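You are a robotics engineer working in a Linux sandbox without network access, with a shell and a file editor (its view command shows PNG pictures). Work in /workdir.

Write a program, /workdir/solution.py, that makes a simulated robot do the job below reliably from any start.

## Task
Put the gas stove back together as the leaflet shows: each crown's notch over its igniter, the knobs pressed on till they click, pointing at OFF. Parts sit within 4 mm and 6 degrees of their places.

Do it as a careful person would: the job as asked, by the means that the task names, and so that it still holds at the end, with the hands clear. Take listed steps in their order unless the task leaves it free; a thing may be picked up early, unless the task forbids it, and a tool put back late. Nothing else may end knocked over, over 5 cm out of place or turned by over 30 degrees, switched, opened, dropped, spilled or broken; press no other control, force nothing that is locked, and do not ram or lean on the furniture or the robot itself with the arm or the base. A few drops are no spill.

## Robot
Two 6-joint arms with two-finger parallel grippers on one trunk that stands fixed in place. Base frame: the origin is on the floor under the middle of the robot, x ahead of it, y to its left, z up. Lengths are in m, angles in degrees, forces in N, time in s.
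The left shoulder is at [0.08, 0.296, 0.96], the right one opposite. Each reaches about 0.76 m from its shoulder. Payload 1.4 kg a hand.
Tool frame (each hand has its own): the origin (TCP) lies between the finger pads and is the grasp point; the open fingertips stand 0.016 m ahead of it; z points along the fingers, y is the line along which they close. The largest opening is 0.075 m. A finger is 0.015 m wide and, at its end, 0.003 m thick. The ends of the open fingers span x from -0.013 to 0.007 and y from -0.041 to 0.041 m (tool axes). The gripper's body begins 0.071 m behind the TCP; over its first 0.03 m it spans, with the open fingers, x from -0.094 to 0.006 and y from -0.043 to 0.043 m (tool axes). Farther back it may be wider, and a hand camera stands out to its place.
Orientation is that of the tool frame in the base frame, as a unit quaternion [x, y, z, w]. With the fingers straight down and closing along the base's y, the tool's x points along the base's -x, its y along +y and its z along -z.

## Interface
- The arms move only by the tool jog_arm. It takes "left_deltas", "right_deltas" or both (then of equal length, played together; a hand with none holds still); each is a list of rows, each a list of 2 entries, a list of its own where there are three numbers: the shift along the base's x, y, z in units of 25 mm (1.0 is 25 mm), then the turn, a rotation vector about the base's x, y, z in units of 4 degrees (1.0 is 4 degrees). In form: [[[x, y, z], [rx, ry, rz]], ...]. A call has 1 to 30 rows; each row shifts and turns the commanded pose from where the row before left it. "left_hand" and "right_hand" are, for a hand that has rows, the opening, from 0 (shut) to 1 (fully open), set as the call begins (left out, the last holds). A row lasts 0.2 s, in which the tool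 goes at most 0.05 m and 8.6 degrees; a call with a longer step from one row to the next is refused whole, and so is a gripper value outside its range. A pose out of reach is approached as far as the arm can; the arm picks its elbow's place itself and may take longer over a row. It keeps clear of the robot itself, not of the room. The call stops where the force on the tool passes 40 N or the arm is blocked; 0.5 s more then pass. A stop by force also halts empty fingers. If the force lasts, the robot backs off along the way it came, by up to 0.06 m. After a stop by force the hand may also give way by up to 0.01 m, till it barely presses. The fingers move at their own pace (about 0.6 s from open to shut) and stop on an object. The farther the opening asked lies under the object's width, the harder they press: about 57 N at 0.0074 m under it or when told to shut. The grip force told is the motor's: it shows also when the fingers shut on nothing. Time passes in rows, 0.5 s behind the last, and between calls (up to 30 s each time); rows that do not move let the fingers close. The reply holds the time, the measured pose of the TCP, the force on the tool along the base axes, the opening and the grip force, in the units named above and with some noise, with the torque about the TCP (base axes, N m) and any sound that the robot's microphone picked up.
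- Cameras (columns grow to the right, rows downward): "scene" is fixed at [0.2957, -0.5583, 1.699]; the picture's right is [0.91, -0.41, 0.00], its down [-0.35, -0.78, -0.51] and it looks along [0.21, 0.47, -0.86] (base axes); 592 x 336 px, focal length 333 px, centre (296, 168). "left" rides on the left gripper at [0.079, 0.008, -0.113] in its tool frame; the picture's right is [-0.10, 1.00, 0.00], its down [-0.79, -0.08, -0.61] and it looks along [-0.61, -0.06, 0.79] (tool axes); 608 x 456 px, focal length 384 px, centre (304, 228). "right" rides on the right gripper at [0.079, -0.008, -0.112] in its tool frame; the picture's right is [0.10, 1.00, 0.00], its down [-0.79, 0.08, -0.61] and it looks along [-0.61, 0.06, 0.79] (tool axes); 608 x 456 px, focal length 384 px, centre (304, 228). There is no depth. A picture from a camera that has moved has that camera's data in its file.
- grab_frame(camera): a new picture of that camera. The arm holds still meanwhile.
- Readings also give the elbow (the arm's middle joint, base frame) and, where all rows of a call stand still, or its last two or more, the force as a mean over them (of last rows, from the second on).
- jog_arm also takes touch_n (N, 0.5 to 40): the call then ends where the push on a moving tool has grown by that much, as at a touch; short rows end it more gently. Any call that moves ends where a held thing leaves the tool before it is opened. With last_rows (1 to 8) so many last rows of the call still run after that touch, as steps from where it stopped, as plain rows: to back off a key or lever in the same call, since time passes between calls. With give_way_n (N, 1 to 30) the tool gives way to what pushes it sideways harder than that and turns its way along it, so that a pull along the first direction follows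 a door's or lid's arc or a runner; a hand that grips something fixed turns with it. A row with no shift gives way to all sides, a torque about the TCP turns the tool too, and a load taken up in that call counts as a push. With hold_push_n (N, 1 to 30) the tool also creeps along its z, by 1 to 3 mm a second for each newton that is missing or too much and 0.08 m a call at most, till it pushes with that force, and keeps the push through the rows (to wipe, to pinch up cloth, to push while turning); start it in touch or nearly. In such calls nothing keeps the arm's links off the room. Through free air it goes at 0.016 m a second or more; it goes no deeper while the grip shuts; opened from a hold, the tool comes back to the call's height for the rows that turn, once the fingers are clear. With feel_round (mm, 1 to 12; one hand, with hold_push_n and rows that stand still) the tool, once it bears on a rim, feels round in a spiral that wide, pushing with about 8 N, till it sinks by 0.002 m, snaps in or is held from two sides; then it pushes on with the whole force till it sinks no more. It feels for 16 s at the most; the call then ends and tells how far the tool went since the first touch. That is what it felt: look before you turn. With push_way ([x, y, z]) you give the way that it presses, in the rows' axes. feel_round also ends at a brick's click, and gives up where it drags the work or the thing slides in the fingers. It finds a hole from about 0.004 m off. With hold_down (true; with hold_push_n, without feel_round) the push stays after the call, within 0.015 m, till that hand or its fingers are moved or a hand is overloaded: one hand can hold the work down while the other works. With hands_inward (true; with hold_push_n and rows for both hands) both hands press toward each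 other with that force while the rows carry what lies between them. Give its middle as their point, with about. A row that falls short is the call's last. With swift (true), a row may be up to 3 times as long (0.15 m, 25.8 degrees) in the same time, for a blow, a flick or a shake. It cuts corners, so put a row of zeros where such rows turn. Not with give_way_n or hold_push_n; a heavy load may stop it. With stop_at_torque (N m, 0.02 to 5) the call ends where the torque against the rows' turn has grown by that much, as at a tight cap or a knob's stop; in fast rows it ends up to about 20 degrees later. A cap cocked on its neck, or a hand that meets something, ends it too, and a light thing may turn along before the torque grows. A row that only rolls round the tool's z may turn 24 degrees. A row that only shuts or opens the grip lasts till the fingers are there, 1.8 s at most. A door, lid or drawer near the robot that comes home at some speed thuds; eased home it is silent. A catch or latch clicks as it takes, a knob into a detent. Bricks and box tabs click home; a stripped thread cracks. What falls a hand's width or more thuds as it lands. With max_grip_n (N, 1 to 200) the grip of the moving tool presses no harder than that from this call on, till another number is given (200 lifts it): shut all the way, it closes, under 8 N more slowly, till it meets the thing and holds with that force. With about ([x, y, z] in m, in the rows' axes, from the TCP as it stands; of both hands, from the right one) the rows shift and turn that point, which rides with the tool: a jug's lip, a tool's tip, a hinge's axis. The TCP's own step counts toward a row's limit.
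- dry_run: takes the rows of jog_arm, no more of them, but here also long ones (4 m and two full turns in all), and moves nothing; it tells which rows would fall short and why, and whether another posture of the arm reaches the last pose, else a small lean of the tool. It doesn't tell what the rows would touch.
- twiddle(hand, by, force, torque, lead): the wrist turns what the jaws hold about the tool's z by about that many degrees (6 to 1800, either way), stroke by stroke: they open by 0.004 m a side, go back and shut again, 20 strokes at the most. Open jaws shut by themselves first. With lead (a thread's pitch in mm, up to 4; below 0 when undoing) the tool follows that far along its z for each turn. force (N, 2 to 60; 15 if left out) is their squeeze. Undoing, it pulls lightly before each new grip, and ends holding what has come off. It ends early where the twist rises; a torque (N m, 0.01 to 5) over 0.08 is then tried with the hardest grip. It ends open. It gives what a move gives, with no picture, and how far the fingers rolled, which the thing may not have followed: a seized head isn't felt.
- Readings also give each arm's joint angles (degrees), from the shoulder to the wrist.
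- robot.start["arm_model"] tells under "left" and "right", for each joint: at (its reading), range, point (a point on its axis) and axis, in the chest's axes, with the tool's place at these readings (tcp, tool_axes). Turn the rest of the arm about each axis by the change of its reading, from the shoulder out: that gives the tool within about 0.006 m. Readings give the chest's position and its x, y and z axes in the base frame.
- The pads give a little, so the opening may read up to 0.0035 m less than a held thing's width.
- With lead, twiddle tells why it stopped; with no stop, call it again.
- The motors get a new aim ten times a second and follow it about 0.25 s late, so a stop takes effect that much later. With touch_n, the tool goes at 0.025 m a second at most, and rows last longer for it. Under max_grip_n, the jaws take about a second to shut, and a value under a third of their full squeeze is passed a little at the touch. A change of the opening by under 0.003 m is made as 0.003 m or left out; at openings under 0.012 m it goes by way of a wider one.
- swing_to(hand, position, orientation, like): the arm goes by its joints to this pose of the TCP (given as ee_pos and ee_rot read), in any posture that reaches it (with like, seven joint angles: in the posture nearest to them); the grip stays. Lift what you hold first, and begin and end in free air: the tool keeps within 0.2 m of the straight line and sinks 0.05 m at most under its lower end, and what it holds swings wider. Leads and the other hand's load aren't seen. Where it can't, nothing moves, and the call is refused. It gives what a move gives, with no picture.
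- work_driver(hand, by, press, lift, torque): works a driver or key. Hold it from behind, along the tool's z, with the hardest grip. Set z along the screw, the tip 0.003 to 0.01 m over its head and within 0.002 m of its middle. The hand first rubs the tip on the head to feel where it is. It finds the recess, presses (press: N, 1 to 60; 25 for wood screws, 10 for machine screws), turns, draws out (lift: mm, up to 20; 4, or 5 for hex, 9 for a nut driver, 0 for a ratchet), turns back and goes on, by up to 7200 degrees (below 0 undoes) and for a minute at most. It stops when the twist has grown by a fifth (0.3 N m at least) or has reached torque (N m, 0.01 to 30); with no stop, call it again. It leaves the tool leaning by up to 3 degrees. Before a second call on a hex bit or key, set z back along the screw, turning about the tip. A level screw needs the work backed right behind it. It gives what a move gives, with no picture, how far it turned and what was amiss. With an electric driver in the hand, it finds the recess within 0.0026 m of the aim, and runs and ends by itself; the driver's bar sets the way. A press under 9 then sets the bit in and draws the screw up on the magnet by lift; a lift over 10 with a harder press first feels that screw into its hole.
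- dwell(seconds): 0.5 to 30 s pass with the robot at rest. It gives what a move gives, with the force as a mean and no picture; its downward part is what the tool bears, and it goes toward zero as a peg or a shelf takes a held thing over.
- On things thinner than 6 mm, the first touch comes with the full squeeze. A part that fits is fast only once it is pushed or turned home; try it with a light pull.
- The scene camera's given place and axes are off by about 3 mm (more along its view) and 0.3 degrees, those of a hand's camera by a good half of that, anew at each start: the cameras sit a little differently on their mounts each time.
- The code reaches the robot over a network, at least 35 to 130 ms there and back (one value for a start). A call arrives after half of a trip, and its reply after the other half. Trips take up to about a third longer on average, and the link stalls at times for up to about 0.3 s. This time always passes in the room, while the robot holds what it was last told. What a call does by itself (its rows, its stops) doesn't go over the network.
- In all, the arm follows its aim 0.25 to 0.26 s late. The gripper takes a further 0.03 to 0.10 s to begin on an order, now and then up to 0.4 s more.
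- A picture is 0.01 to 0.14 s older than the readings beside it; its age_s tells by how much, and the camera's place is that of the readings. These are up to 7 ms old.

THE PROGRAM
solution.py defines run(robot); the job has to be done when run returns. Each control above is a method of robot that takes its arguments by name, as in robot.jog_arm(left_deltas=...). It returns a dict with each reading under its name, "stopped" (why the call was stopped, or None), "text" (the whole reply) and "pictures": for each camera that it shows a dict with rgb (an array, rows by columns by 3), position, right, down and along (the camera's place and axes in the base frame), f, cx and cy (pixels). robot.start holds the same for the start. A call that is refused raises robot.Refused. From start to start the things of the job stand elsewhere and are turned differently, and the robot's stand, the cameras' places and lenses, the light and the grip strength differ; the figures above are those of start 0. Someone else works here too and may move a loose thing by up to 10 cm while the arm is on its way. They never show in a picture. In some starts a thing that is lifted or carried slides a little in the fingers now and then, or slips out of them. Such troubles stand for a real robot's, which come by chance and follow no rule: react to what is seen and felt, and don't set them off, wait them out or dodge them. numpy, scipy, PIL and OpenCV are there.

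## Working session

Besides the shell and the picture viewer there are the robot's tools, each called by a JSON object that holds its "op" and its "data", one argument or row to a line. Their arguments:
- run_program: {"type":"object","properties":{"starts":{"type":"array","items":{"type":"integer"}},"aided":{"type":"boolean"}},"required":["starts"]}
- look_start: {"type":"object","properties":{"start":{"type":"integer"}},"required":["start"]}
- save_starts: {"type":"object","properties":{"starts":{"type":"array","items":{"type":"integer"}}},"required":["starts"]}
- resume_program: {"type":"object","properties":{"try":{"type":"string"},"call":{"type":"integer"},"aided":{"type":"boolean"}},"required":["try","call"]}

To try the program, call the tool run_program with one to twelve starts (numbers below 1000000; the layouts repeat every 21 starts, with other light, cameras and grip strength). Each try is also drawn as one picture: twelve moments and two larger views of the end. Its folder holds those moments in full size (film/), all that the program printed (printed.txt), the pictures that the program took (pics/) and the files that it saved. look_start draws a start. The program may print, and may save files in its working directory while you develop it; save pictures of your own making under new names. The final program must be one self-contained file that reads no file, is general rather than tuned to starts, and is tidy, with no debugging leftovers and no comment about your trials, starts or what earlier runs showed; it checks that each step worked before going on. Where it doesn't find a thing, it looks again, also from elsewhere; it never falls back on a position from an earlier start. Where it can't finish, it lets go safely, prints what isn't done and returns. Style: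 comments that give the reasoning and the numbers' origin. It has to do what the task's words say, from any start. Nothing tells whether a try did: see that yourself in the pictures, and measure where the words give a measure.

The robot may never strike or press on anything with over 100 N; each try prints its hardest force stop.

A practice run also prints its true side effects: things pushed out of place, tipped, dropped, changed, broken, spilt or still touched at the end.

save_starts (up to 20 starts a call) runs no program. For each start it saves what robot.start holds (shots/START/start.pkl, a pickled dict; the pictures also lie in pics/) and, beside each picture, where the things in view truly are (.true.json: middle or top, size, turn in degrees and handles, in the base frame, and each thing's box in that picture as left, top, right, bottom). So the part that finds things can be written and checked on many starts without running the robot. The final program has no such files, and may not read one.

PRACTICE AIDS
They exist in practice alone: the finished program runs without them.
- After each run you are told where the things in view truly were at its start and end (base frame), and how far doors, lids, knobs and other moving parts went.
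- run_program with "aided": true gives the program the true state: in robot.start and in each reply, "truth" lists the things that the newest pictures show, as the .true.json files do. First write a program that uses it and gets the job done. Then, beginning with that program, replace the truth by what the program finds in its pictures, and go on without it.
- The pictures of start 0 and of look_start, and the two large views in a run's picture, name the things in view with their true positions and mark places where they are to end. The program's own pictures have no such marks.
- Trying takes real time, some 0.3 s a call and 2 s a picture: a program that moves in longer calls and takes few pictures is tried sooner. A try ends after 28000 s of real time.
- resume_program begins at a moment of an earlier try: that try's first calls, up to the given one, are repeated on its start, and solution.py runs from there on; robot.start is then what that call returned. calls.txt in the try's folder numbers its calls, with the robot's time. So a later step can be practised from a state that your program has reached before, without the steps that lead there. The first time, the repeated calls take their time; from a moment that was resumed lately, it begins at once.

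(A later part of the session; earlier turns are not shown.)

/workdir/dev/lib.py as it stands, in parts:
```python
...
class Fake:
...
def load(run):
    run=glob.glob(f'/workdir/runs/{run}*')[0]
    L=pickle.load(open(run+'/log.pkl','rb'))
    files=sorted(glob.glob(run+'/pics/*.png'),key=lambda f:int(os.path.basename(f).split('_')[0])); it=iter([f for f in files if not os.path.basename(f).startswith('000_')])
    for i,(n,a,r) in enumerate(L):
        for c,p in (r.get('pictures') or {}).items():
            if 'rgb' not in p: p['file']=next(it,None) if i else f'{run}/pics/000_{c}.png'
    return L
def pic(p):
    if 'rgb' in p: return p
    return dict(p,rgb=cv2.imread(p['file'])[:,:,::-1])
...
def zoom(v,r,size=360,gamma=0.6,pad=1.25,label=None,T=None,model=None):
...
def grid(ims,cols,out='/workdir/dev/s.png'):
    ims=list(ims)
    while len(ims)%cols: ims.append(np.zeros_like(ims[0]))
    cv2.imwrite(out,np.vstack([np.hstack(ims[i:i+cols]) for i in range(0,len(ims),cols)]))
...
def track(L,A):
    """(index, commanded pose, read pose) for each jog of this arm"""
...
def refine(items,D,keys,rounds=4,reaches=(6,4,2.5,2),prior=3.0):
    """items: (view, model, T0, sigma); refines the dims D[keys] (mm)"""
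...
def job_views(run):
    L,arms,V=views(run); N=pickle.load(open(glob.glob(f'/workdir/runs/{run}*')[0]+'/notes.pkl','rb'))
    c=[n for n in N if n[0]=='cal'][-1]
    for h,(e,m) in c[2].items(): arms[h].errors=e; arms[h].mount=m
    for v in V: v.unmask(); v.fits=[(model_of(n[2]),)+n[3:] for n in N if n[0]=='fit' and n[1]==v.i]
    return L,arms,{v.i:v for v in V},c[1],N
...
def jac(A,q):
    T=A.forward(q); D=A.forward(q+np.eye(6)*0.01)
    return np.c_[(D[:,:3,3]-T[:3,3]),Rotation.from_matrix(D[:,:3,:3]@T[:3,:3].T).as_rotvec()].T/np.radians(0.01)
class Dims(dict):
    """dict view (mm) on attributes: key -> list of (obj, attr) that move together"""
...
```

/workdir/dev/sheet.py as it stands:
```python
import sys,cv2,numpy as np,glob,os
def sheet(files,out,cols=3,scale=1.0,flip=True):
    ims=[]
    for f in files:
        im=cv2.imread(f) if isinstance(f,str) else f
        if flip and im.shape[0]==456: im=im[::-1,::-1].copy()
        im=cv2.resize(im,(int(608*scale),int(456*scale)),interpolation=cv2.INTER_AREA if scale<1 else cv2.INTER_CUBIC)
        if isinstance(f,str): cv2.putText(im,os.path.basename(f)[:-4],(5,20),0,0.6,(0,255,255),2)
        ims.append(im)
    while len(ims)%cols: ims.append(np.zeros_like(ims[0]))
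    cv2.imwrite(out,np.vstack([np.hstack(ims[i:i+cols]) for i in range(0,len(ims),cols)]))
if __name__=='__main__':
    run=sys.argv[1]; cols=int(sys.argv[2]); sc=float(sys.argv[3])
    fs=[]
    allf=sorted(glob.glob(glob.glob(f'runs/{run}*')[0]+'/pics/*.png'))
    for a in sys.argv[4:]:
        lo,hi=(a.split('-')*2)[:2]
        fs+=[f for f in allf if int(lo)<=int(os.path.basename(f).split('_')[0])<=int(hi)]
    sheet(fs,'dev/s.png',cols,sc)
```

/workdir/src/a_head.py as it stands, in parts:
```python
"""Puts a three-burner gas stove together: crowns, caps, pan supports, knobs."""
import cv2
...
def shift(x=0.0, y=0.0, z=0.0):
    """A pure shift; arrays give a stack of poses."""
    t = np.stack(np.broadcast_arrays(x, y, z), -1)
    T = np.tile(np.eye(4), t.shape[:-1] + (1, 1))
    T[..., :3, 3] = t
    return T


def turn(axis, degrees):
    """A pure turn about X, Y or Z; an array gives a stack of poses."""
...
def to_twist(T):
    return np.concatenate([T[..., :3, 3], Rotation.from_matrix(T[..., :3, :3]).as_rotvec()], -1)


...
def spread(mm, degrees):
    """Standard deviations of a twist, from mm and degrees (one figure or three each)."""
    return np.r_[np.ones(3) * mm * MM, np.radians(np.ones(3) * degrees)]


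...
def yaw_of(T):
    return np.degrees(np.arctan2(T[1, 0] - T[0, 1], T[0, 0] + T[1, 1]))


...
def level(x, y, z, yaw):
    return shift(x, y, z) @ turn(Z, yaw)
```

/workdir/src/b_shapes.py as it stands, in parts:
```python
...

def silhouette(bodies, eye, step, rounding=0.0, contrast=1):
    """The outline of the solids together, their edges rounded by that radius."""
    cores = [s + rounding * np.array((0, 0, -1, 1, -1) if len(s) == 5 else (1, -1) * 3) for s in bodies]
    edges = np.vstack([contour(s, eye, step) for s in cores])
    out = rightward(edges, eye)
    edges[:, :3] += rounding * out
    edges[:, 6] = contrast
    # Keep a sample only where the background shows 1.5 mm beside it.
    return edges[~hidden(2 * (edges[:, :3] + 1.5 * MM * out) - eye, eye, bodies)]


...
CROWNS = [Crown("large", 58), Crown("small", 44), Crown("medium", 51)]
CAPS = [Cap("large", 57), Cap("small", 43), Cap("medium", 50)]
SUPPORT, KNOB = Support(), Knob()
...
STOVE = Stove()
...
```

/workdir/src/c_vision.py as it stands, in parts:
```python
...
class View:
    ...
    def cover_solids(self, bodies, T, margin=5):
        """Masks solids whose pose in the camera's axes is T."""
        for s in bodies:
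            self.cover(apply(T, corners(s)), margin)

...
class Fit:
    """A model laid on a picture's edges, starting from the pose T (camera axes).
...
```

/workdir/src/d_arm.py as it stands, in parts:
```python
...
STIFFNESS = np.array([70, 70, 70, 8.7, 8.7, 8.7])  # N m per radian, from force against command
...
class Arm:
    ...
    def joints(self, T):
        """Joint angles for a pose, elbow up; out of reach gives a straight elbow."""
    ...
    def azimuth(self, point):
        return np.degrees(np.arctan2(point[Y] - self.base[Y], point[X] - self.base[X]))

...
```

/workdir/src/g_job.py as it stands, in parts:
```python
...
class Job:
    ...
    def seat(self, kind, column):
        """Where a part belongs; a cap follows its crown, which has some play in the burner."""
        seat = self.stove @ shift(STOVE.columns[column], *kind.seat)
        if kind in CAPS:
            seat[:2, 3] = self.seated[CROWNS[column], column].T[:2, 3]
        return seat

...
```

```bash
cd /workdir; for s in 4 17 6 9; do echo "--- $s"; grep -E "check|heard|!!" runs/013_start$s/trace.txt | cut -c1-150; done; grep -n "mount pan" runs/013_start17/trace.txt; awk '/== mount pan support 2/{f=1} f' runs/013_start17/trace.txt | cut -c1-150 | head -60
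```

```text
--- 4
[83] check large crown True (-0.4 -0.6 0.3 | -0.0 -0.0 -0.2) aimed (-0.3 -0.9 1.6 | -0.7 0.1 -0.0)
[125] check medium crown True (-0.5 0.1 0.4 | -0.0 -0.0 0.6) aimed (-0.7 -0.5 1.0 | -0.4 0.0 0.3)
[165] check small crown True (-0.9 0.7 0.2 | 0.2 -0.1 -0.4) aimed (-0.4 -0.2 0.3 | -0.5 -0.1 0.4)
[221] check large cap True (-0.5 -1.4 1.1 | 0.2 -0.7 120.4) aimed (-1.1 -3.0 2.9 | -0.2 -2.1 120.4)
[267] check medium cap True (-0.0 -0.7 2.3 | 1.0 -1.2 120.0) aimed (0.3 -1.4 2.3 | 0.6 -0.8 120.0)
[328] check small cap True (2.1 -0.9 1.1 | 0.6 -0.7 150.4) aimed (3.1 -0.9 1.7 | 2.1 -1.8 150.3)
[367] check pan support True (0.8 -0.5 -0.2 | -0.2 -0.4 179.7) aimed (0.4 -1.7 1.6 | 0.1 0.7 179.8)
[418] check pan support True (-0.1 0.6 0.4 | -0.4 0.3 -179.8) aimed (-0.1 0.3 0.6 | -0.0 -0.2 -179.9)
--- 17
[117] check large crown True (0.7 0.5 0.1 | -0.1 -0.2 -0.5) aimed (0.8 0.1 0.3 | -1.2 0.1 -0.5)
[153] check medium crown True (-1.5 -0.6 0.1 | 0.2 -0.1 0.7) aimed (-1.6 -0.0 2.5 | -0.1 -0.0 0.3)
[189] check small crown True (-0.9 -0.2 -0.2 | 0.3 -0.1 -0.3) aimed (-0.6 -0.5 -0.2 | -0.2 -0.1 0.1)
[255] check large cap True (-1.0 -0.8 0.7 | 0.4 -0.6 130.3) aimed (-1.4 -1.7 1.0 | 0.0 0.8 130.3)
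[293] check medium cap False (1.3 -0.9 3.0 | -0.1 -0.3 79.8) aimed (1.0 -0.0 3.3 | -3.1 0.6 79.8)
[353] check medium cap True (0.1 -1.0 1.1 | 0.4 -0.3 80.1) aimed (0.4 -1.7 1.4 | -0.6 0.4 80.1)
[412] check small cap True (0.2 0.1 1.2 | 0.6 -1.3 130.1) aimed (0.4 -0.9 2.0 | 2.4 -2.1 130.0)
[455] check pan support True (0.6 0.5 -0.6 | -0.8 0.1 89.3) aimed (-0.0 -1.2 1.7 | -0.0 0.1 89.8)
--- 6
[60]   !! play stopped in row 6 (left hand): the held thing left the tool; the commanded pose is now the measured one []
[98] check large crown True (-0.8 -0.6 -0.2 | 0.0 0.0 0.2) aimed (-0.5 -0.6 0.6 | -0.3 -0.1 0.0)
[140] check medium crown True (-1.0 -0.4 -0.5 | 0.3 -0.1 -0.2) aimed (-0.3 -0.9 0.1 | -0.7 -0.4 -0.2)
[209] check small crown True (0.0 0.3 -0.4 | 0.0 0.1 0.5) aimed (-0.4 0.2 -0.2 | -0.3 -0.4 0.0)
[251] check large cap True (-1.0 0.5 0.6 | 0.2 -0.3 130.2) aimed (-1.1 -0.8 2.0 | 1.2 -0.7 130.1)
[297] check medium cap True (-0.5 -0.8 1.1 | 0.5 -0.5 89.8) aimed (-0.4 -1.2 1.1 | 0.4 0.2 89.8)
[332] check small cap True (1.5 -1.8 0.4 | 0.6 -0.5 119.7) aimed (0.4 -0.8 -0.7 | -1.5 1.1 119.7)
[372] check pan support True (0.6 2.4 -0.7 | -0.3 -0.6 89.8) aimed (0.1 1.2 0.4 | -0.2 0.3 90.1)
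--- 9
[86] check large crown True (-0.4 1.1 0.0 | -0.1 0.0 -0.3) aimed (0.1 -0.8 -0.1 | -0.8 -0.2 -0.3)
[128] check medium crown True (-0.4 0.1 0.5 | 0.1 -0.1 -0.1) aimed (-0.9 -0.6 0.4 | -0.3 -0.2 -0.2)
[167] check small crown True (0.1 -0.9 -0.1 | -0.1 0.0 0.0) aimed (-0.0 -1.4 -0.2 | -0.3 -0.0 0.5)
[260] check large cap True (0.9 -1.9 0.7 | 0.1 -0.4 140.1) aimed (0.3 -3.4 1.8 | -0.4 -1.7 140.1)
[307] check medium cap True (0.5 0.1 1.8 | 0.7 -1.3 120.1) aimed (-0.4 -0.4 0.6 | 0.1 -0.9 120.1)
[346] check small cap True (0.8 -1.3 1.1 | 0.4 -0.4 119.7) aimed (0.9 -1.2 0.6 | -0.0 -0.4 119.7)
[383] check pan support True (1.5 1.8 -0.8 | -1.1 0.0 89.2) aimed (1.2 -0.4 0.4 | -0.1 0.2 89.9)
[424] check pan support True (-2.0 1.0 -0.2 | -0.2 0.5 -179.9) aimed (-1.6 0.8 0.6 | -0.0 -0.4 -180.0)
[470] check pan support True (0.7 -0.2 -0.0 | 0.2 -0.3 89.7) aimed (-0.0 1.2 2.1 | 0.1 -0.2 90.4)
[504]   heard snap F [-1.4  0.2  1.8]
[524]   !! play stopped in row 5 (left hand): the arm was blocked; the commanded pose is now the measured one []
[528] check knob True (-0.2 0.3 -0.7 | 0.1 0.0 0.4) aimed (-0.8 0.2 -0.1 | 1.0 -0.1 -0.4)
[541]   heard pop F [-1.5  1.   0.2]
[574]   heard snap F [-2.3  0.8 18.2]
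[579] check knob True (-0.1 0.2 -0.7 | -0.0 -0.0 0.5) aimed (0.2 -0.2 -0.1 | -0.0 -0.2 -0.3)
[625]   heard snap F [-2.1  0.1 18.6]
[630] check knob True (-0.2 -0.6 0.2 | -0.2 0.3 0.5) aimed (-0.5 -0.9 0.6 | -0.3 -0.3 0.4)
[676]   heard snap F [-1.6  1.6 19.5]
[681] check knob True (0.5 0.1 -1.0 | 0.3 -0.0 -0.5) aimed (-0.1 1.5 -0.0 | -0.0 0.5 0.0)
207:[412] == mount pan support 0
230:[455] == mount pan support 2
[455] == mount pan support 2
[463] pick right lean 30 (667.3 -374.7 745.3 | 0.0 0.0 74.8) clarity 0.00 q [-6. 62. 55. 33.  5.  8.]
[465]   refit True 0.88 (-1.1 0.1 1.6 | -0.3 0.3 -0.2)
[473]   lower -16.4 calls 8 (-0.1 0.2 -16.4 | 0.0 -0.2 0.1) F [-1.  -0.3  0.5]
[474]   refit True 0.88 (1.3 -0.0 -0.1 | 0.0 0.1 0.0)
[477]   refit True 0.93 (0.5 -0.8 1.0 | -1.3 -0.6 0.2)
[477] picked (0.5 -1.0 17.2 | -1.1 -0.4 0.2) gap 0.0058
[477] insert q [12. 44. 80. 28.  7. 13.]
[480]   refit True 0.85 (-0.2 0.1 -0.5 | -0.0 0.2 -0.2)
[480]   stove 0.78 102 (0.0 0.1 1.3 | 0.2 -0.2 0.1)
[480]   aim: part off (4.6 -2.4 34.9 | 0.2 -0.7 -0.1)
[483]   lower -0.9 calls 3 (-0.6 0.0 -0.9 | -0.0 0.3 -0.1) F [-2.6 -0.2 -1.2]
[484]   refit True 0.91 (-0.5 0.0 0.2 | -0.0 0.0 0.0)
[484]   stove 0.87 78 (0.3 0.8 1.1 | 0.4 -0.1 -0.0)
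[484]   aim: part off (-1.4 -0.3 12.2 | -0.1 0.5 0.0)
[494]   lower 2.5 calls 10 (0.8 -0.4 2.5 | -0.2 0.2 -0.0) F [-1.2  0.  -1.8]
[498]   lower 13.4 calls 4 (-1.6 0.1 13.4 | 0.0 0.2 0.1) F [ 0.3 -0.2 -2.4]
[499]   refit True 0.87 (0.2 -0.3 -0.0 | 0.0 0.0 0.0)
[499]   stove 0.90 79 (-0.3 1.1 0.9 | 0.4 -0.2 -0.0)
[499]   aim: part off (-1.7 -0.3 8.4 | 0.1 0.2 0.1)
[501]   refit True 0.90 (0.1 0.1 0.0 | -0.0 -0.0 -0.1)
[501]   stove 0.77 79 (0.5 1.0 0.9 | 0.4 -0.1 -0.0)
[501]   aim: part off (-2.6 -0.3 21.7 | 0.1 0.5 -0.2)
[507]   lower -3.3 calls 6 (-0.4 0.2 -3.3 | -0.1 -0.4 -0.2) F [-0.9  0.2 -2.9]
[508]   refit True 0.87 (0.3 0.3 -0.1 | 0.1 -0.0 0.0)
[508]   stove 0.91 76 (-0.5 0.8 0.9 | 0.4 -0.1 -0.0)
[508]   aim: part off (-2.3 -0.6 9.7 | 0.0 -0.2 -0.1)
[509]   lower 0.2 calls 1 (-0.4 -0.0 0.2 | 0.0 -0.2 -0.1) F [-0.8 -0.1 -2. ]
[514]   lower 14.9 calls 5 (1.5 0.2 14.9 | 0.1 -0.2 0.4) F [-4.1 -0.7 -2. ]
[515]   refit True 0.91 (-0.6 -0.1 0.3 | -0.1 0.1 -0.0)
[515]   stove 0.86 79 (1.1 0.9 0.8 | 0.4 -0.1 -0.1)
[515]   aim: part off (-0.3 1.5 10.5 | 0.0 -0.3 0.4)
[517]   refit True 0.91 (0.3 0.0 -0.2 | -0.0 -0.0 0.0)
[517]   stove 0.79 87 (0.1 1.0 0.9 | 0.3 -0.1 -0.0)
[517]   aim: part off (0.3 1.9 20.8 | 0.0 0.3 0.2)
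[519]   lower 0.2 calls 2 (-0.5 -0.1 0.2 | 0.1 0.3 -0.1) F [ 0.1  1.5 -2.3]
[520]   refit True 0.93 (-0.3 -0.2 0.1 | -0.1 0.0 -0.1)
[520]   stove 0.88 81 (1.2 1.2 1.1 | 0.4 -0.1 -0.1)
[520]   aim: part off (1.4 0.7 12.8 | 0.1 0.2 -0.0)
[531]   lower 1.9 calls 11 (0.3 1.0 1.9 | -0.1 0.3 0.0) F [-7.3 -1.6 -2.1]
[535]   lower 15.0 calls 4 (-0.7 -1.5 15.0 | 0.1 -0.6 -0.1) F [-1.7  0.  -2.5]
[536]   refit True 0.91 (0.0 0.3 -0.2 | 0.2 0.1 0.0)
[536]   stove 0.86 81 (1.8 1.2 0.8 | 0.4 -0.2 -0.2)
[536]   aim: part off (1.5 -0.9 10.4 | 0.1 -0.4 -0.1)
[538]   refit True 0.87 (0.0 -0.1 0.0 | -0.0 0.1 -0.1)
[538]   stove 0.74 97 (-0.5 0.7 0.8 | 0.4 -0.1 0.0)
[538]   aim: part off (0.4 -2.6 21.5 | 0.1 0.3 -0.2)
[540]   lower -1.4 calls 2 (0.1 -0.5 -1.4 | -0.1 0.2 -0.2) F [ 0.4 -1.  -1.9]
[541]   refit True 0.90 (0.4 -0.1 0.5 | -0.1 -0.1 0.1)
[541]   stove 0.86 71 (-1.1 0.6 1.2 | 0.4 -0.1 0.1)
[541]   aim: part off (0.2 1.0 11.5 | -0.1 0.2 -0.1)
[548]   lower 0.1 calls 7 (0.4 0.1 0.1 | 0.2 -0.5 -0.1) F [0.9 0.2 1.4]
[553]   lower 13.8 calls 5 (0.3 0.8 13.8 | -0.4 -0.1 0.1) F [-4.5 -0.8 -0.1]
[554]   refit True 0.88 (-0.3 0.1 -0.4 | 0.1 0.1 -0.1)
[554]   stove 0.89 76 (-0.3 0.9 0.6 | 0.4 -0.1 -0.0)
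[554]   aim: part off (0.1 3.1 9.0 | -0.5 -0.1 0.1)
[556]   refit True 0.93 (0.1 0.1 0.2 | -0.1 -0.1 0.1)
[556]   stove 0.89 80 (1.2 1.1 0.8 | 0.4 -0.1 -0.1)
[556]   aim: part off (-3.8 0.6 14.5 | 0.1 0.7 0.2)
[558]   lower -0.6 calls 2 (0.3 0.4 -0.6 | 0.2 0.2 -0.2) F [-1.4 -0.1 -3.3]
```

```bash
cd /workdir; cat > dev/u17.py <<'E'
exec(open('/workdir/dev/lib.py').read())
run=sys.argv[1]; h=sys.argv[2]; lo,hi=map(int,sys.argv[3].split('-'))
L=load(run); st=dict(L[0][2]); st['pictures']={c:pic(p) for c,p in st['pictures'].items()}
A=Arm(Fake(st),h); prev=None; ref=None
def f(v,n=1): return ' '.join('%*.*f'%(5,n,x) for x in v)
for i,C,R in track(L,A):
    q=A.joints(R); c=A.joints(C)
    if lo<=i<=hi and prev is not None:
        if ref is None: ref=R[:3,3]; H=turn(Z,A.azimuth(ref))[:3,:3]
        r=L[i][2]
        print(i,'n%d'%len(L[i][1][h+'_deltas']),'dt%.1f'%(r['t']-prev[2]),'C',f((C[:3,3]-ref)@H*1000),'R',f((R[:3,3]-ref)@H*1000),'| lag',f(c-q,2),'| F',f(np.array(r[h+'_force'])@H), r['stopped'] or '')
    prev=q,c,L[i][2]['t']
E
python3 dev/u17.py 013_start17 right 464-512; awk '/== mount knob 0/{f=1} f' runs/013_start9/trace.txt | cut -c1-150 | head -62
```

```text
464 n19 dt6.2 C  -0.5  -1.2  -6.7 R   0.0   0.0   0.0 | lag -0.11  0.94 -0.45  0.05 -0.06 -0.28 | F  -2.0   0.5   0.5 
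466 n5 dt1.8 C  -2.8  -2.6 -18.7 R  -3.3  -1.7 -13.5 | lag -0.08  1.14 -1.17  0.53 -0.06 -0.38 | F  -0.8  -0.9   1.4 
467 n4 dt1.4 C  -2.9  -2.9 -27.4 R  -3.7  -1.5 -22.5 | lag -0.09  1.02 -0.96  0.27  0.02 -0.54 | F  -0.9  -0.2   0.6 
468 n4 dt1.4 C  -2.8  -3.3 -32.3 R  -3.1  -2.7 -29.3 | lag -0.01  0.35  0.02 -0.37  0.13 -0.25 | F -12.5   0.4   1.4 
469 n4 dt1.4 C  -3.1  -2.9 -36.0 R  -2.3  -2.1 -31.0 | lag -0.06  0.36  0.40 -0.58  0.09 -0.03 | F   0.6   0.4   0.7 
470 n4 dt1.4 C  -4.0  -3.0 -37.7 R  -4.0  -1.7 -34.8 | lag -0.08  0.11  0.50 -0.74  0.12 -0.21 | F   0.7  -0.2  -0.2 
471 n4 dt1.4 C  -3.8  -3.3 -41.5 R  -4.5  -2.8 -40.6 | lag  0.02  0.08  0.13 -0.42  0.20 -0.16 | F   1.8   0.8   0.0 
472 n4 dt1.4 C  -3.1  -2.8 -47.3 R  -3.0  -2.7 -43.2 | lag  0.07  0.37  0.23 -0.58  0.27 -0.05 | F   0.5   0.4   1.1 
473 n4 dt1.4 C  -3.6  -2.4 -49.9 R  -3.8  -1.9 -45.8 | lag  0.04  0.61 -0.29 -0.18  0.30 -0.04 | F  -1.0  -0.4   0.5 
475 n4 dt1.8 C  -3.6  -2.4 -49.9 R  -3.3  -2.4 -46.0 | lag  0.01  0.69 -0.56  0.27  0.05 -0.01 | F  -1.7  -0.9   0.0 
476 n7 dt2.0 C  -3.3  -2.4 -14.9 R -19.2  -1.6 -37.3 | lag -0.07 -1.44 -1.31 -1.21  0.02 -0.22 | F  -8.5  -0.1  -3.9 
478 n30 dt7.2 C -75.0 153.1 167.9 R -83.2 151.3 152.5 | lag  0.07 -1.18 -0.44 -1.83  0.51 -0.07 | F  13.3   4.3   1.8 
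479 n9 dt2.4 C -75.7 152.8  50.7 R -86.9 151.4  41.5 | lag -0.07 -0.60 -0.11 -2.38  0.43 -0.29 | F  -0.0  -0.8  -2.5 
481 n4 dt1.6 C -78.7 154.4  41.1 R -91.4 151.8  29.8 | lag -0.02 -0.19 -1.40 -1.28  0.40 -0.25 | F   0.4  -0.3  -2.1 
482 n4 dt1.4 C -78.6 155.6  34.6 R -91.7 154.1  24.8 | lag -0.19 -0.09 -1.26 -1.49  0.23 -0.44 | F  -0.4  -1.0  -1.1 
483 n4 dt1.4 C -78.4 155.1  31.8 R -92.0 153.4  19.1 | lag -0.17 -0.48 -1.19 -1.52  0.25 -0.50 | F  -2.6  -0.5  -1.2 
485 n4 dt1.6 C -77.6 155.4  29.9 R -90.6 153.8  17.0 | lag -0.16 -0.45 -1.34 -1.17  0.28 -0.44 | F   1.5   1.4  -0.8 
486 n4 dt1.4 C -77.8 155.4  28.5 R -90.8 154.1  17.0 | lag -0.18 -0.34 -1.21 -1.37  0.29 -0.43 | F   1.3   0.0  -0.4 
487 n4 dt1.4 C -77.9 155.3  27.3 R -90.7 154.2  17.2 | lag -0.20 -0.26 -1.03 -1.59  0.31 -0.42 | F   2.8   1.0  -1.1 
488 n4 dt1.5 C -78.0 155.0  26.1 R -90.5 153.7  16.9 | lag -0.16 -0.20 -0.92 -1.71  0.35 -0.35 | F   0.4   0.2  -0.4 
489 n4 dt1.4 C -78.3 155.1  24.9 R -90.4 153.5  16.8 | lag -0.14 -0.17 -0.73 -1.93  0.24 -0.40 | F   0.7   0.3   0.0 
490 n4 dt1.4 C -78.6 155.3  23.5 R -90.5 153.9  16.6 | lag -0.16  0.06 -0.93 -1.69  0.25 -0.33 | F   1.2  -0.3   0.5 
491 n4 dt1.4 C -78.9 155.3  21.8 R -90.0 154.0  16.8 | lag -0.16  0.29 -0.98 -1.54  0.21 -0.27 | F   1.3   1.0   0.6 
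492 n4 dt1.4 C -79.5 155.1  19.4 R -89.6 153.9  16.6 | lag -0.14  0.39 -0.68 -1.78  0.18 -0.36 | F  -2.9  -1.8   0.6 
493 n4 dt1.4 C -81.2 154.6  16.5 R -89.4 154.1  16.3 | lag -0.15  0.48 -0.37 -1.75  0.16 -0.38 | F  -3.3  -1.1   0.5 
494 n5 dt1.6 C -78.9 155.3  29.0 R -90.0 153.6  17.4 | lag -0.15 -0.67 -0.69 -1.49  0.12 -0.27 | F  -1.2  -0.1  -1.8 
495 n4 dt1.4 C -79.5 155.5  21.9 R -89.8 153.5  16.1 | lag -0.10 -0.31  0.05 -2.49  0.08 -0.29 | F   2.0  -0.3   0.8 
496 n4 dt1.4 C -80.3 155.7  15.3 R -89.4 153.8  15.7 | lag -0.15  0.11  0.73 -3.38 -0.17 -0.31 | F   2.0   0.6   4.8 
497 n4 dt1.4 C -84.3 154.5   8.9 R -89.6 153.1  15.3 | lag  0.02  1.30 -0.56 -1.30  0.13 -0.17 | F  -3.6  -1.6   2.3 
498 n5 dt1.6 C -80.3 155.7  26.9 R -92.6 153.8  14.9 | lag -0.15 -0.52 -1.03 -1.38  0.17 -0.29 | F   0.3  -0.2  -2.4 
500 n8 dt2.5 C -79.5 155.8  40.7 R -93.1 153.0  28.5 | lag -0.11 -0.24 -1.50 -1.35  0.10 -0.39 | F  -1.3  -0.1  -1.4 
502 n4 dt1.6 C -79.3 156.0  36.6 R -91.7 153.5  25.7 | lag -0.12 -0.62 -0.46 -2.23  0.08 -0.23 | F  -0.3   0.1  -1.9 
503 n4 dt1.4 C -80.0 155.8  33.7 R -91.9 153.4  22.8 | lag -0.05 -0.83 -0.07 -2.50  0.33 -0.15 | F  -0.4   0.3  -2.2 
504 n4 dt1.4 C -80.6 155.7  32.2 R -92.6 153.9  21.3 | lag -0.12 -0.80 -0.13 -2.41  0.22 -0.37 | F   4.0   0.5  -1.9 
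505 n4 dt1.4 C -80.7 155.3  31.0 R -93.5 152.9  19.0 | lag -0.10 -0.90 -0.12 -2.58  0.16 -0.45 | F   0.6   0.3  -2.1 
506 n4 dt1.4 C -80.3 155.5  31.0 R -94.3 153.1  16.0 | lag -0.18 -0.82 -1.01 -1.73  0.02 -0.59 | F   0.2   0.8  -2.7 
507 n4 dt1.4 C -79.2 155.6  28.1 R -93.2 153.4  16.1 | lag -0.26 -0.35 -1.22 -1.66 -0.18 -0.69 | F  -0.9   0.1  -2.9 
509 n4 dt1.7 C -78.9 156.0  26.9 R -93.2 153.9  15.1 | lag -0.30 -0.19 -1.50 -1.41 -0.26 -0.79 | F  -0.8  -0.2  -2.0 
510 n4 dt1.4 C -78.7 156.0  20.8 R -92.6 152.9  14.3 | lag -0.17  0.25 -1.00 -2.32 -0.14 -0.42 | F  -3.3  -0.8  -1.0 
511 n4 dt1.4 C -78.8 156.8  15.1 R -92.8 153.3  13.8 | lag -0.10  0.76 -0.66 -3.08  0.06 -0.11 | F  -3.9  -0.2   2.0 
512 n4 dt1.4 C -81.7 155.9   9.5 R -92.8 153.0  13.5 | lag -0.07  1.13 -0.30 -3.05  0.02 -0.19 | F  -3.8  -1.5   3.1 
[470] == mount knob 0
[472] pick left lean 20 (520.1 416.0 743.4 | 0.0 0.0 -55.9) clarity 2.76 q [ 14.  48.  85.  28.  -7. -19.]
[474]   refit True 0.89 (2.0 -0.1 -2.1 | 0.1 0.0 0.2)
[483]   lower -3.1 calls 9 (0.7 1.1 -3.1 | 0.1 -0.2 0.1) F [ 3.2 -0.4  1.7]
[484]   refit True 0.79 (-1.1 0.4 -0.1 | 0.1 -0.1 0.5)
[487]   refit True 0.90 (0.6 0.7 -0.5 | 0.2 0.5 -0.5)
[487] picked (0.6 -0.2 2.5 | 0.0 0.5 -0.1) gap 0.0125
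[487] insert q [-20.  53.  63.  45.  -4. -11.]
[489]   refit True 0.99 (-0.6 0.7 0.4 | 0.8 0.0 0.1)
[489]   stove 0.87 54 (1.8 -0.2 0.1 | -0.1 0.1 -0.2)
[489]   aim: part off (3.0 3.2 34.2 | -0.5 -1.2 0.6)
[494]   lower -1.1 calls 5 (-0.4 -0.3 -1.1 | -0.0 0.1 -0.1) F [ 0.4 -0.2 -0.6]
[495]   refit True 0.91 (-0.3 -0.2 -0.7 | -0.8 0.0 -0.0)
[495]   stove 0.84 56 (1.6 -0.4 -0.1 | -0.2 0.1 -0.1)
[495]   aim: part off (-0.5 -0.2 17.1 | -0.0 0.9 -0.2)
[501]   lower -5.3 calls 6 (0.2 0.4 -5.3 | 0.2 -0.2 0.1) F [-1.   0.   0.6]
[504]   heard snap F [-1.4  0.2  1.8]
[511]   lower 3.7 calls 10 (1.2 0.4 3.7 | 0.2 -0.2 -0.2) F [-3.3  0.6 -0.8]
[512]   refit True 0.93 (0.5 -0.1 0.6 | 0.1 -0.4 -0.2)
[512]   stove 0.91 45 (1.5 0.8 -0.8 | 0.0 0.1 0.0)
[512]   aim: part off (-0.1 0.1 -0.0 | -0.2 -0.1 -0.5)
[524]   !! play stopped in row 5 (left hand): the arm was blocked; the commanded pose is now the measured one []
[524]   lower 14.9 calls 12 (0.0 0.7 14.9 | -0.1 -0.9 0.1) F [ 2.2 -1.6  3. ]
[528]   stove 0.73 55 (-0.2 0.5 0.0 | 0.1 0.2 -0.0)
[528]   refit True 0.94 (0.7 0.1 -0.6 | -0.9 0.2 0.8)
[528] check knob True (-0.2 0.3 -0.7 | 0.1 0.0 0.4) aimed (-0.8 0.2 -0.1 | 1.0 -0.1 -0.4)
[528] pick left lean 20 (548.5 127.5 803.0 | 0.1 -0.1 -97.5) clarity 2.76 q [-20.  53.  62.  45.  -4. -12.]
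[530]   refit True 0.95 (1.4 0.2 -0.4 | 0.0 0.1 -1.0)
[536]   lower -0.0 calls 6 (0.2 -0.1 -0.0 | -0.0 0.0 0.1) F [0.  0.1 0.6]
[537]   refit True 0.89 (0.2 0.1 0.3 | 0.1 0.0 0.0)
[540]   refit True 0.90 (0.2 -0.3 0.8 | 1.0 -0.4 0.0)
[540] picked (0.2 -0.3 1.2 | 1.1 -0.3 0.0) gap 0.0121
[540] insert q [-20.  54.  59.  48.  -4. -11.]
[541]   heard pop F [-1.5  1.   0.2]
[542]   refit True 0.84 (0.0 0.1 0.0 | 0.4 -0.1 0.1)
[542]   stove 0.84 68 (0.2 -0.1 0.1 | -0.1 0.1 0.0)
[542]   aim: part off (-0.3 0.0 61.4 | -0.3 -1.7 -0.2)
[548]   lower -1.5 calls 6 (0.2 0.2 -1.5 | -0.0 -0.0 0.2) F [ 0.6 -0.1 -1. ]
[549]   refit True 0.97 (-0.1 0.3 -0.3 | 0.2 0.0 -0.1)
[549]   stove 0.83 54 (-0.1 0.2 -0.0 | -0.1 0.2 0.1)
[549]   aim: part off (0.1 0.1 17.1 | -0.0 -0.3 -0.1)
[552]   lower -0.1 calls 3 (0.3 -0.2 -0.1 | 0.1 0.1 -0.1) F [-3.2  1.5 -1. ]
[565]   lower 5.3 calls 13 (0.7 0.2 5.3 | -0.4 0.1 -0.2) F [-1.7  1.2  0.1]
[566]   refit True 0.91 (0.2 -0.0 0.2 | -0.1 0.2 -0.1)
[566]   stove 0.89 45 (0.2 1.3 -0.8 | 0.1 0.3 0.1)
[566]   aim: part off (-0.5 0.3 1.2 | -0.3 0.4 -0.2)
[574]   heard snap F [-2.3  0.8 18.2]
[575]   lower 13.7 calls 9 (0.1 -0.6 13.7 | 0.1 -0.4 -0.1) F [-2.5  1.   1.1]
[579]   stove 0.73 59 (0.1 0.9 -0.2 | 0.1 0.2 -0.1)
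[579]   refit True 0.94 (-0.3 0.4 -0.6 | 0.0 0.1 0.7)
[579] check knob True (-0.1 0.2 -0.7 | -0.0 -0.0 0.5) aimed (0.2 -0.2 -0.1 | -0.0 -0.2 -0.3)
[579] == mount knob 2
[582] pick right lean 10 (381.3 -207.8 743.4 | -0.0 -0.0 -131.1) clarity 2.75 q [ 14.  30. 117.  27.   8.  55.]
[584]   refit True 0.85 (-0.3 1.5 -2.4 | -0.1 -0.0 0.0)
[591]   lower -3.1 calls 7 (-0.2 0.2 -3.1 | 0.0 -0.2 0.0) F [-1.2  0.2  0.8]
[592]   refit True 0.82 (-0.4 -0.3 -0.1 | 0.1 -0.1 -0.1)
[595]   refit True 0.89 (-0.4 -0.5 -0.2 | 0.1 -0.1 0.4)
[595] picked (-0.4 -0.6 2.8 | 0.0 -0.4 0.2) gap 0.0125
[595] insert q [19. 53. 61. 56.  4. 26.]
[597]   refit True 0.97 (0.3 0.7 -0.4 | 0.8 -0.1 -0.1)
[597]   stove 0.87 63 (-1.1 -1.0 -0.2 | -0.2 0.0 0.3)
[597]   aim: part off (4.6 -1.8 33.4 | 0.2 -1.4 -0.8)
```

```bash
cd /workdir; python3 dev/u17.py 013_start9 left 496-526 | cut -c1-170; cat > dev/u18.py <<'E'
exec(open('/workdir/dev/lib.py').read())
import re,collections
W=collections.defaultdict(list)
for run in sys.argv[1:]:
    L=load(run); st=dict(L[0][2]); st['pictures']={c:pic(p) for c,p in st['pictures'].items()}
    for h in('left','right'):
        A=Arm(Fake(st),h)
        for i,C,R in track(L,A):
            r=L[i][2]; g=r[h+'_finger_gap']
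            if L[i][1][h+'_deltas'][-2:]==[[[0]*3]*2]*2 and h+'_hand' not in L[i][1]:
                q=A.joints(R); J=jac(A,q); lag=np.radians(A.joints(C)-q)*STIFFNESS; lv=J[2]
                W[round(g*1000/3.5)*3.5 if r[h+'_grasp_force']>5 else 0].append((r[h+'_force'][2],(lag*lv/STIFFNESS).sum()/(lv**2/STIFFNESS).sum()))
for k in sorted(W): print(k,len(W[k]),np.percentile(W[k],[10,25,50],axis=0)[:,0].round(1),np.percentile(W[k],[90,75,50],axis=0)[:,1].round(1))
E
python3 dev/u18.py 013_start9 013_start4 013_start6 013_start17
```

```text
496 n4 dt1.5 C   2.5  -3.0  -0.6 R   0.0   0.0   0.0 | lag -0.41  0.48 -0.73  0.02 -0.26 -0.26 | F   1.8  -1.1  -0.5 
497 n4 dt1.3 C   3.1  -2.9  -3.2 R  -0.6   0.4  -2.9 | lag -0.49  0.74 -1.26  0.26 -0.46 -0.42 | F   2.3  -0.5   0.4 
498 n4 dt1.4 C   4.1  -3.0  -6.1 R   2.2  -0.1  -3.1 | lag -0.36  0.75 -0.70 -0.02 -0.17 -0.23 | F   0.9   0.3  -0.2 
499 n4 dt1.4 C   3.2  -2.8  -6.2 R   1.3  -0.5  -4.8 | lag -0.25  0.81 -1.18  0.54  0.01 -0.10 | F   3.5  -0.3   0.0 
500 n4 dt1.3 C   2.8  -2.3  -8.0 R   1.3  -0.2  -4.9 | lag -0.17  1.08 -1.34  0.68  0.20 -0.00 | F   1.5   0.4   0.9 
501 n4 dt1.4 C   2.4  -2.0  -8.1 R   0.9   0.6  -4.6 | lag -0.16  1.11 -1.28  0.57  0.42  0.03 | F  -0.9  -0.3   0.6 
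502 n4 dt1.4 C   2.4  -2.3 -14.3 R   2.1   1.1  -5.6 | lag -0.28  1.45 -0.76  0.06  0.28 -0.26 | F  -0.3  -0.5   1.3 
503 n4 dt1.3 C   1.5  -3.0 -20.1 R   2.1   0.8  -5.9 | lag -0.28  2.11 -0.74 -0.12  0.33 -0.51 | F   1.3   0.4   4.2 
504 n4 dt1.4 C  -1.1  -3.0 -25.9 R   1.4   1.4 -15.0 | lag -0.31  1.91 -1.18  0.93  0.51 -0.32 | F  -1.4  -0.3   1.8 
505 n4 dt1.3 C   1.2  -3.0 -28.1 R   1.6   1.6 -15.1 | lag -0.36  1.98 -0.76 -0.14  0.37 -0.47 | F  -2.7  -0.4   3.1 
506 n4 dt1.4 C  -0.2  -3.0 -31.0 R   1.4   1.6 -15.1 | lag -0.37  2.25 -0.63 -0.15  0.37 -0.48 | F  -0.7   0.2   3.3 
507 n4 dt1.4 C  -2.2  -3.0 -34.7 R   1.2   1.1 -15.2 | lag -0.31  2.62 -0.53 -0.11  0.39 -0.42 | F  -0.7  -0.0   4.6 
508 n4 dt1.3 C  -4.8  -3.0 -39.5 R   1.2   0.9 -15.4 | lag -0.21  2.94 -0.10 -0.27  0.63 -0.35 | F  -0.1   0.1   5.8 
509 n4 dt1.4 C  -8.2  -3.0 -45.5 R   0.9   1.1 -15.5 | lag -0.22  3.64 -0.09 -0.05  0.67 -0.37 | F  -2.1  -0.2   8.1 
510 n4 dt1.4 C -12.8  -3.1 -53.4 R   0.7   1.4 -15.7 | lag -0.25  4.34  0.35 -0.06  0.67 -0.40 | F  -1.8  -0.1   9.1 
511 n7 dt1.9 C   1.5  -3.0 -19.2 R   1.8   1.0 -14.8 | lag -0.27  1.05 -1.02  0.72  0.42 -0.50 | F  -3.3  -0.5  -0.8 
513 n4 dt1.5 C   1.5  -3.0 -25.9 R   1.7   1.2 -15.0 | lag -0.26  1.47 -0.26 -0.49  0.55 -0.39 | F  -2.2  -0.0   2.9 
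514 n4 dt1.4 C   1.6  -3.1 -32.6 R   1.6   1.1 -15.3 | lag -0.24  1.92  0.38 -1.61  0.65 -0.30 | F  -3.4  -0.7   5.6 
515 n4 dt1.4 C  -2.5  -3.2 -39.0 R   1.4   1.0 -15.3 | lag -0.24  2.96 -0.19 -0.68  0.64 -0.30 | F  -1.3  -0.1   6.1 
516 n4 dt1.3 C  -7.3  -3.2 -45.6 R   1.1   1.2 -15.5 | lag -0.29  3.76 -0.30 -0.02  0.55 -0.34 | F   1.8  -0.7   8.8 
517 n4 dt1.4 C -12.1  -3.1 -53.1 R   0.9   0.8 -15.7 | lag -0.20  4.40  0.17  0.00  0.66 -0.39 | F   0.7  -0.6   9.5 
518 n4 dt1.4 C -18.0  -3.2 -62.7 R   0.7   1.0 -16.1 | lag -0.19  5.08  1.03 -0.32  0.75 -0.38 | F   0.8   0.6  13.2 
519 n5 dt1.5 C -25.5  -3.2 -74.0 R   0.5   1.7 -16.7 | lag -0.28  6.11  1.61 -0.21  0.75 -0.47 | F  -2.8   0.1  15.7 
520 n5 dt1.6 C -34.8  -3.3 -84.8 R   0.1   1.5 -17.1 | lag -0.22  7.16  2.17  0.20  0.88 -0.53 | F  -2.9   0.4  18.4 
521 n5 dt1.6 C -44.3  -3.4 -95.2 R  -0.3   1.9 -17.4 | lag -0.25  8.40  2.38  0.94  0.94 -0.57 | F  -2.5  -0.7  22.3 
522 n5 dt1.5 C -54.6  -3.5 -105.3 R  -1.4   2.4 -18.3 | lag -0.33  9.53  2.70  1.55  0.94 -0.52 | F  -2.1  -0.5  25.3 
523 n5 dt1.6 C -64.4  -3.6 -115.3 R  -3.3   2.4 -21.9 | lag -0.36 10.06  3.63  1.39  0.88 -0.51 | F  -4.3   0.7  26.8 
524 n5 dt1.9 C -71.2  -3.6 -126.0 R   1.5   1.7 -15.1 | lag -0.28 11.79  4.63  1.24  0.93 -0.38 | F   2.6  -0.8   3.0 stopped in row 5 (left hand): the arm was blocked; t
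525 n4 dt1.6 C -71.2  -3.6 -126.0 R   2.2  -0.2 -14.9 | lag -0.12 11.82  4.61  1.40  0.77 -0.32 | F   1.5  -0.0   2.0 
526 n7 dt1.9 C -70.9  -3.6 -89.0 R  -4.8   0.1   8.6 | lag -0.15  8.30  8.14 -0.64  0.76 -0.39 | F  -1.1   0.1  -0.4 
0 276 [-0.   0.4  0.8] [ 0.  -0.2 -0.5]
3.5 17 [-3.1 -2.2 -1.9] [2.4 2.1 2. ]
7.0 437 [-2.9 -2.2 -1.5] [2.5 2.2 1.8]
10.5 59 [-0.9  0.   2.3] [-20.3 -22.5 -25.8]
14.0 60 [-0.3  0.4  3.2] [ 0.  -0.7 -2.6]
42.0 169 [-1.  -0.7  0. ] [0.8 0.6 0.3]
49.0 171 [-1.6 -1.2 -0.3] [1.3 0.9 0.6]
56.0 188 [-2.  -1.4 -0.7] [1.6 1.2 0.8]
```

```bash
cd /workdir; cat > dev/u19.py <<'E'
exec(open('/workdir/dev/lib.py').read())
import re
items=[]
for run in sys.argv[1:]:
    L,arms,V,S,N=job_views(run)
    for v in V.values():
        st=[f for f in v.fits if f[0] is STOVE and f[3]>0.6]
        if not st: continue
        TS=st[0][2]
        for m,T0,T,sh in v.fits:
            if m is STOVE or sh<0.5: continue
            o=inv(TS)@T; held=v.gap<m.width+0.002
            if abs(o[2,3]-m.seat[1])<(0.0035 if not held else 0.0028) and abs(o[1,3]-m.seat[0])<0.005:
                if m is SUPPORT and not held:
                    for k in CROWNS+CAPS:
                        c=(CROWNS+CAPS).index(k)%3; v.cover_solids(k.bodies,TS@shift(STOVE.columns[c],*k.seat),3)
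                items.append((v,m,TS@level(*o[:2,3],m.seat[1],yaw_of(o)),spread((2,2,.25),(.3,.3,3) if not held else (1.5,1.5,3)),held,TS))
def rep(it):
    for held in (False,True):
        o=np.array([to_twist(inv(level(*(inv(i[5])@i[2])[:3,3],0))@inv(i[5])@Fit(i[0],i[1],i[2],spread(3,2),(4,2.5,2)).T)[:3]*1000 for i in it if i[4]==held])
        if len(o): print('  held',held,len(o),'free z',o[:,2].round(1),'mean',o.mean(0).round(2))
it=[i for i in items if isinstance(i[1],Cap)]; print('caps'); rep(it)
D=Dims({'radius':[(k,'radius') for k in CAPS],'height':[(Cap,'height')],'rounding':[(Cap,'rounding')],'under':[(Cap,'under')]})
F=refine([i[:4] for i in it if not i[4]],D,['radius','rounding','under'],prior=1); rep(it)
grid([zoom(i[0],f,330,label=str(i[0].i),gamma=.5) for i,f in list(zip([i for i in it if not i[4]],F))[:5]]+[zoom(i[0],Fit(*i[:4]),330,label=str(i[0].i),gamma=.5) for i in it if i[4]][:5],5)
it=[i for i in items if i[1] is SUPPORT]; print('supports'); rep(it); keys=['outer','inner','frame','bar','under','reach','height']
refine([i[:4] for i in it],Dims({k:[(Support,k)] for k in keys}),keys,prior=1); rep(it)
print('crowns'); rep([i for i in items if isinstance(i[1],Crown)]); print('knobs'); rep([i for i in items if i[1] is KNOB])
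E
python3 dev/u19.py 013_start9 013_start4 013_start6 013_start17
```

```text
caps
  held False 13 free z [0.4 1.8 1.1 0.8 2.  1.  0.2 1.  0.6 0.4 1.8 0.9 1. ] mean [0.   0.27 1.01]
  held True 11 free z [1.2 0.8 0.7 2.6 0.7 1.3 1.4 0.4 1.  1.6 0.9] mean [ 0.1  -0.43  1.16]
{'radius': 28.52, 'rounding': 0.89, 'under': 5.66} sd [0.07 0.38 0.21] share [0.56 0.85 0.9  0.96]
  held False 13 free z [-0.5  0.8  0.1  0.2  0.7  0.1 -0.6  0.1 -0.1 -0.3  0.4 -0.2  0.1] mean [-0.28  1.29  0.07]
  held True 11 free z [ 0.8  0.5  0.4  2.1  2.1  2.1  1.  -0.2  0.4  0.7  2.5] mean [ 0.05 -0.46  1.14]
supports
  held False 7 free z [-1.  -0.3 -0.1 -0.4  0.4 -0.9 -1. ] mean [ 0.05  0.15 -0.45]
  held True 7 free z [0.4 0.6 0.6 1.6 0.6 0.4 1.7] mean [-0.   -0.    0.83]
{'outer': 55.91, 'inner': 50.52, 'frame': 8.22, 'bar': 2.85, 'under': 33.33, 'reach': 18.33, 'height': 43.41} sd [0.07 0.05 0.13 0.04 0.11 0.15 0.09] share [0.54 0.58 0.7  0.73]
  held False 7 free z [-1.7 -0.9 -0.7 -1.2 -0.6 -1.7 -1.8] mean [ 0.21  1.   -1.21]
  held True 7 free z [-0.   0.1  0.3  1.1  0.   0.   1.2] mean [0.03 0.9  0.38]
crowns
  held False 12 free z [-0.1  0.5 -0.1  0.3  0.3  0.1 -0.3 -0.6 -0.4  0.1  0.  -0.2] mean [-0.01  0.08 -0.03]
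  held True 13 free z [-0.1  0.4 -0.1  1.5  1.   0.4  0.6  0.1 -0.1  0.2  0.3 -0.3 -0.1] mean [ 0.07 -0.14  0.29]
knobs
  held False 4 free z [-0.7 -0.7  0.2 -1. ] mean [-0.01  0.   -0.55]
  held True 4 free z [0.1 1.2 1.9 1.3] mean [-0.   -0.    1.12]
```

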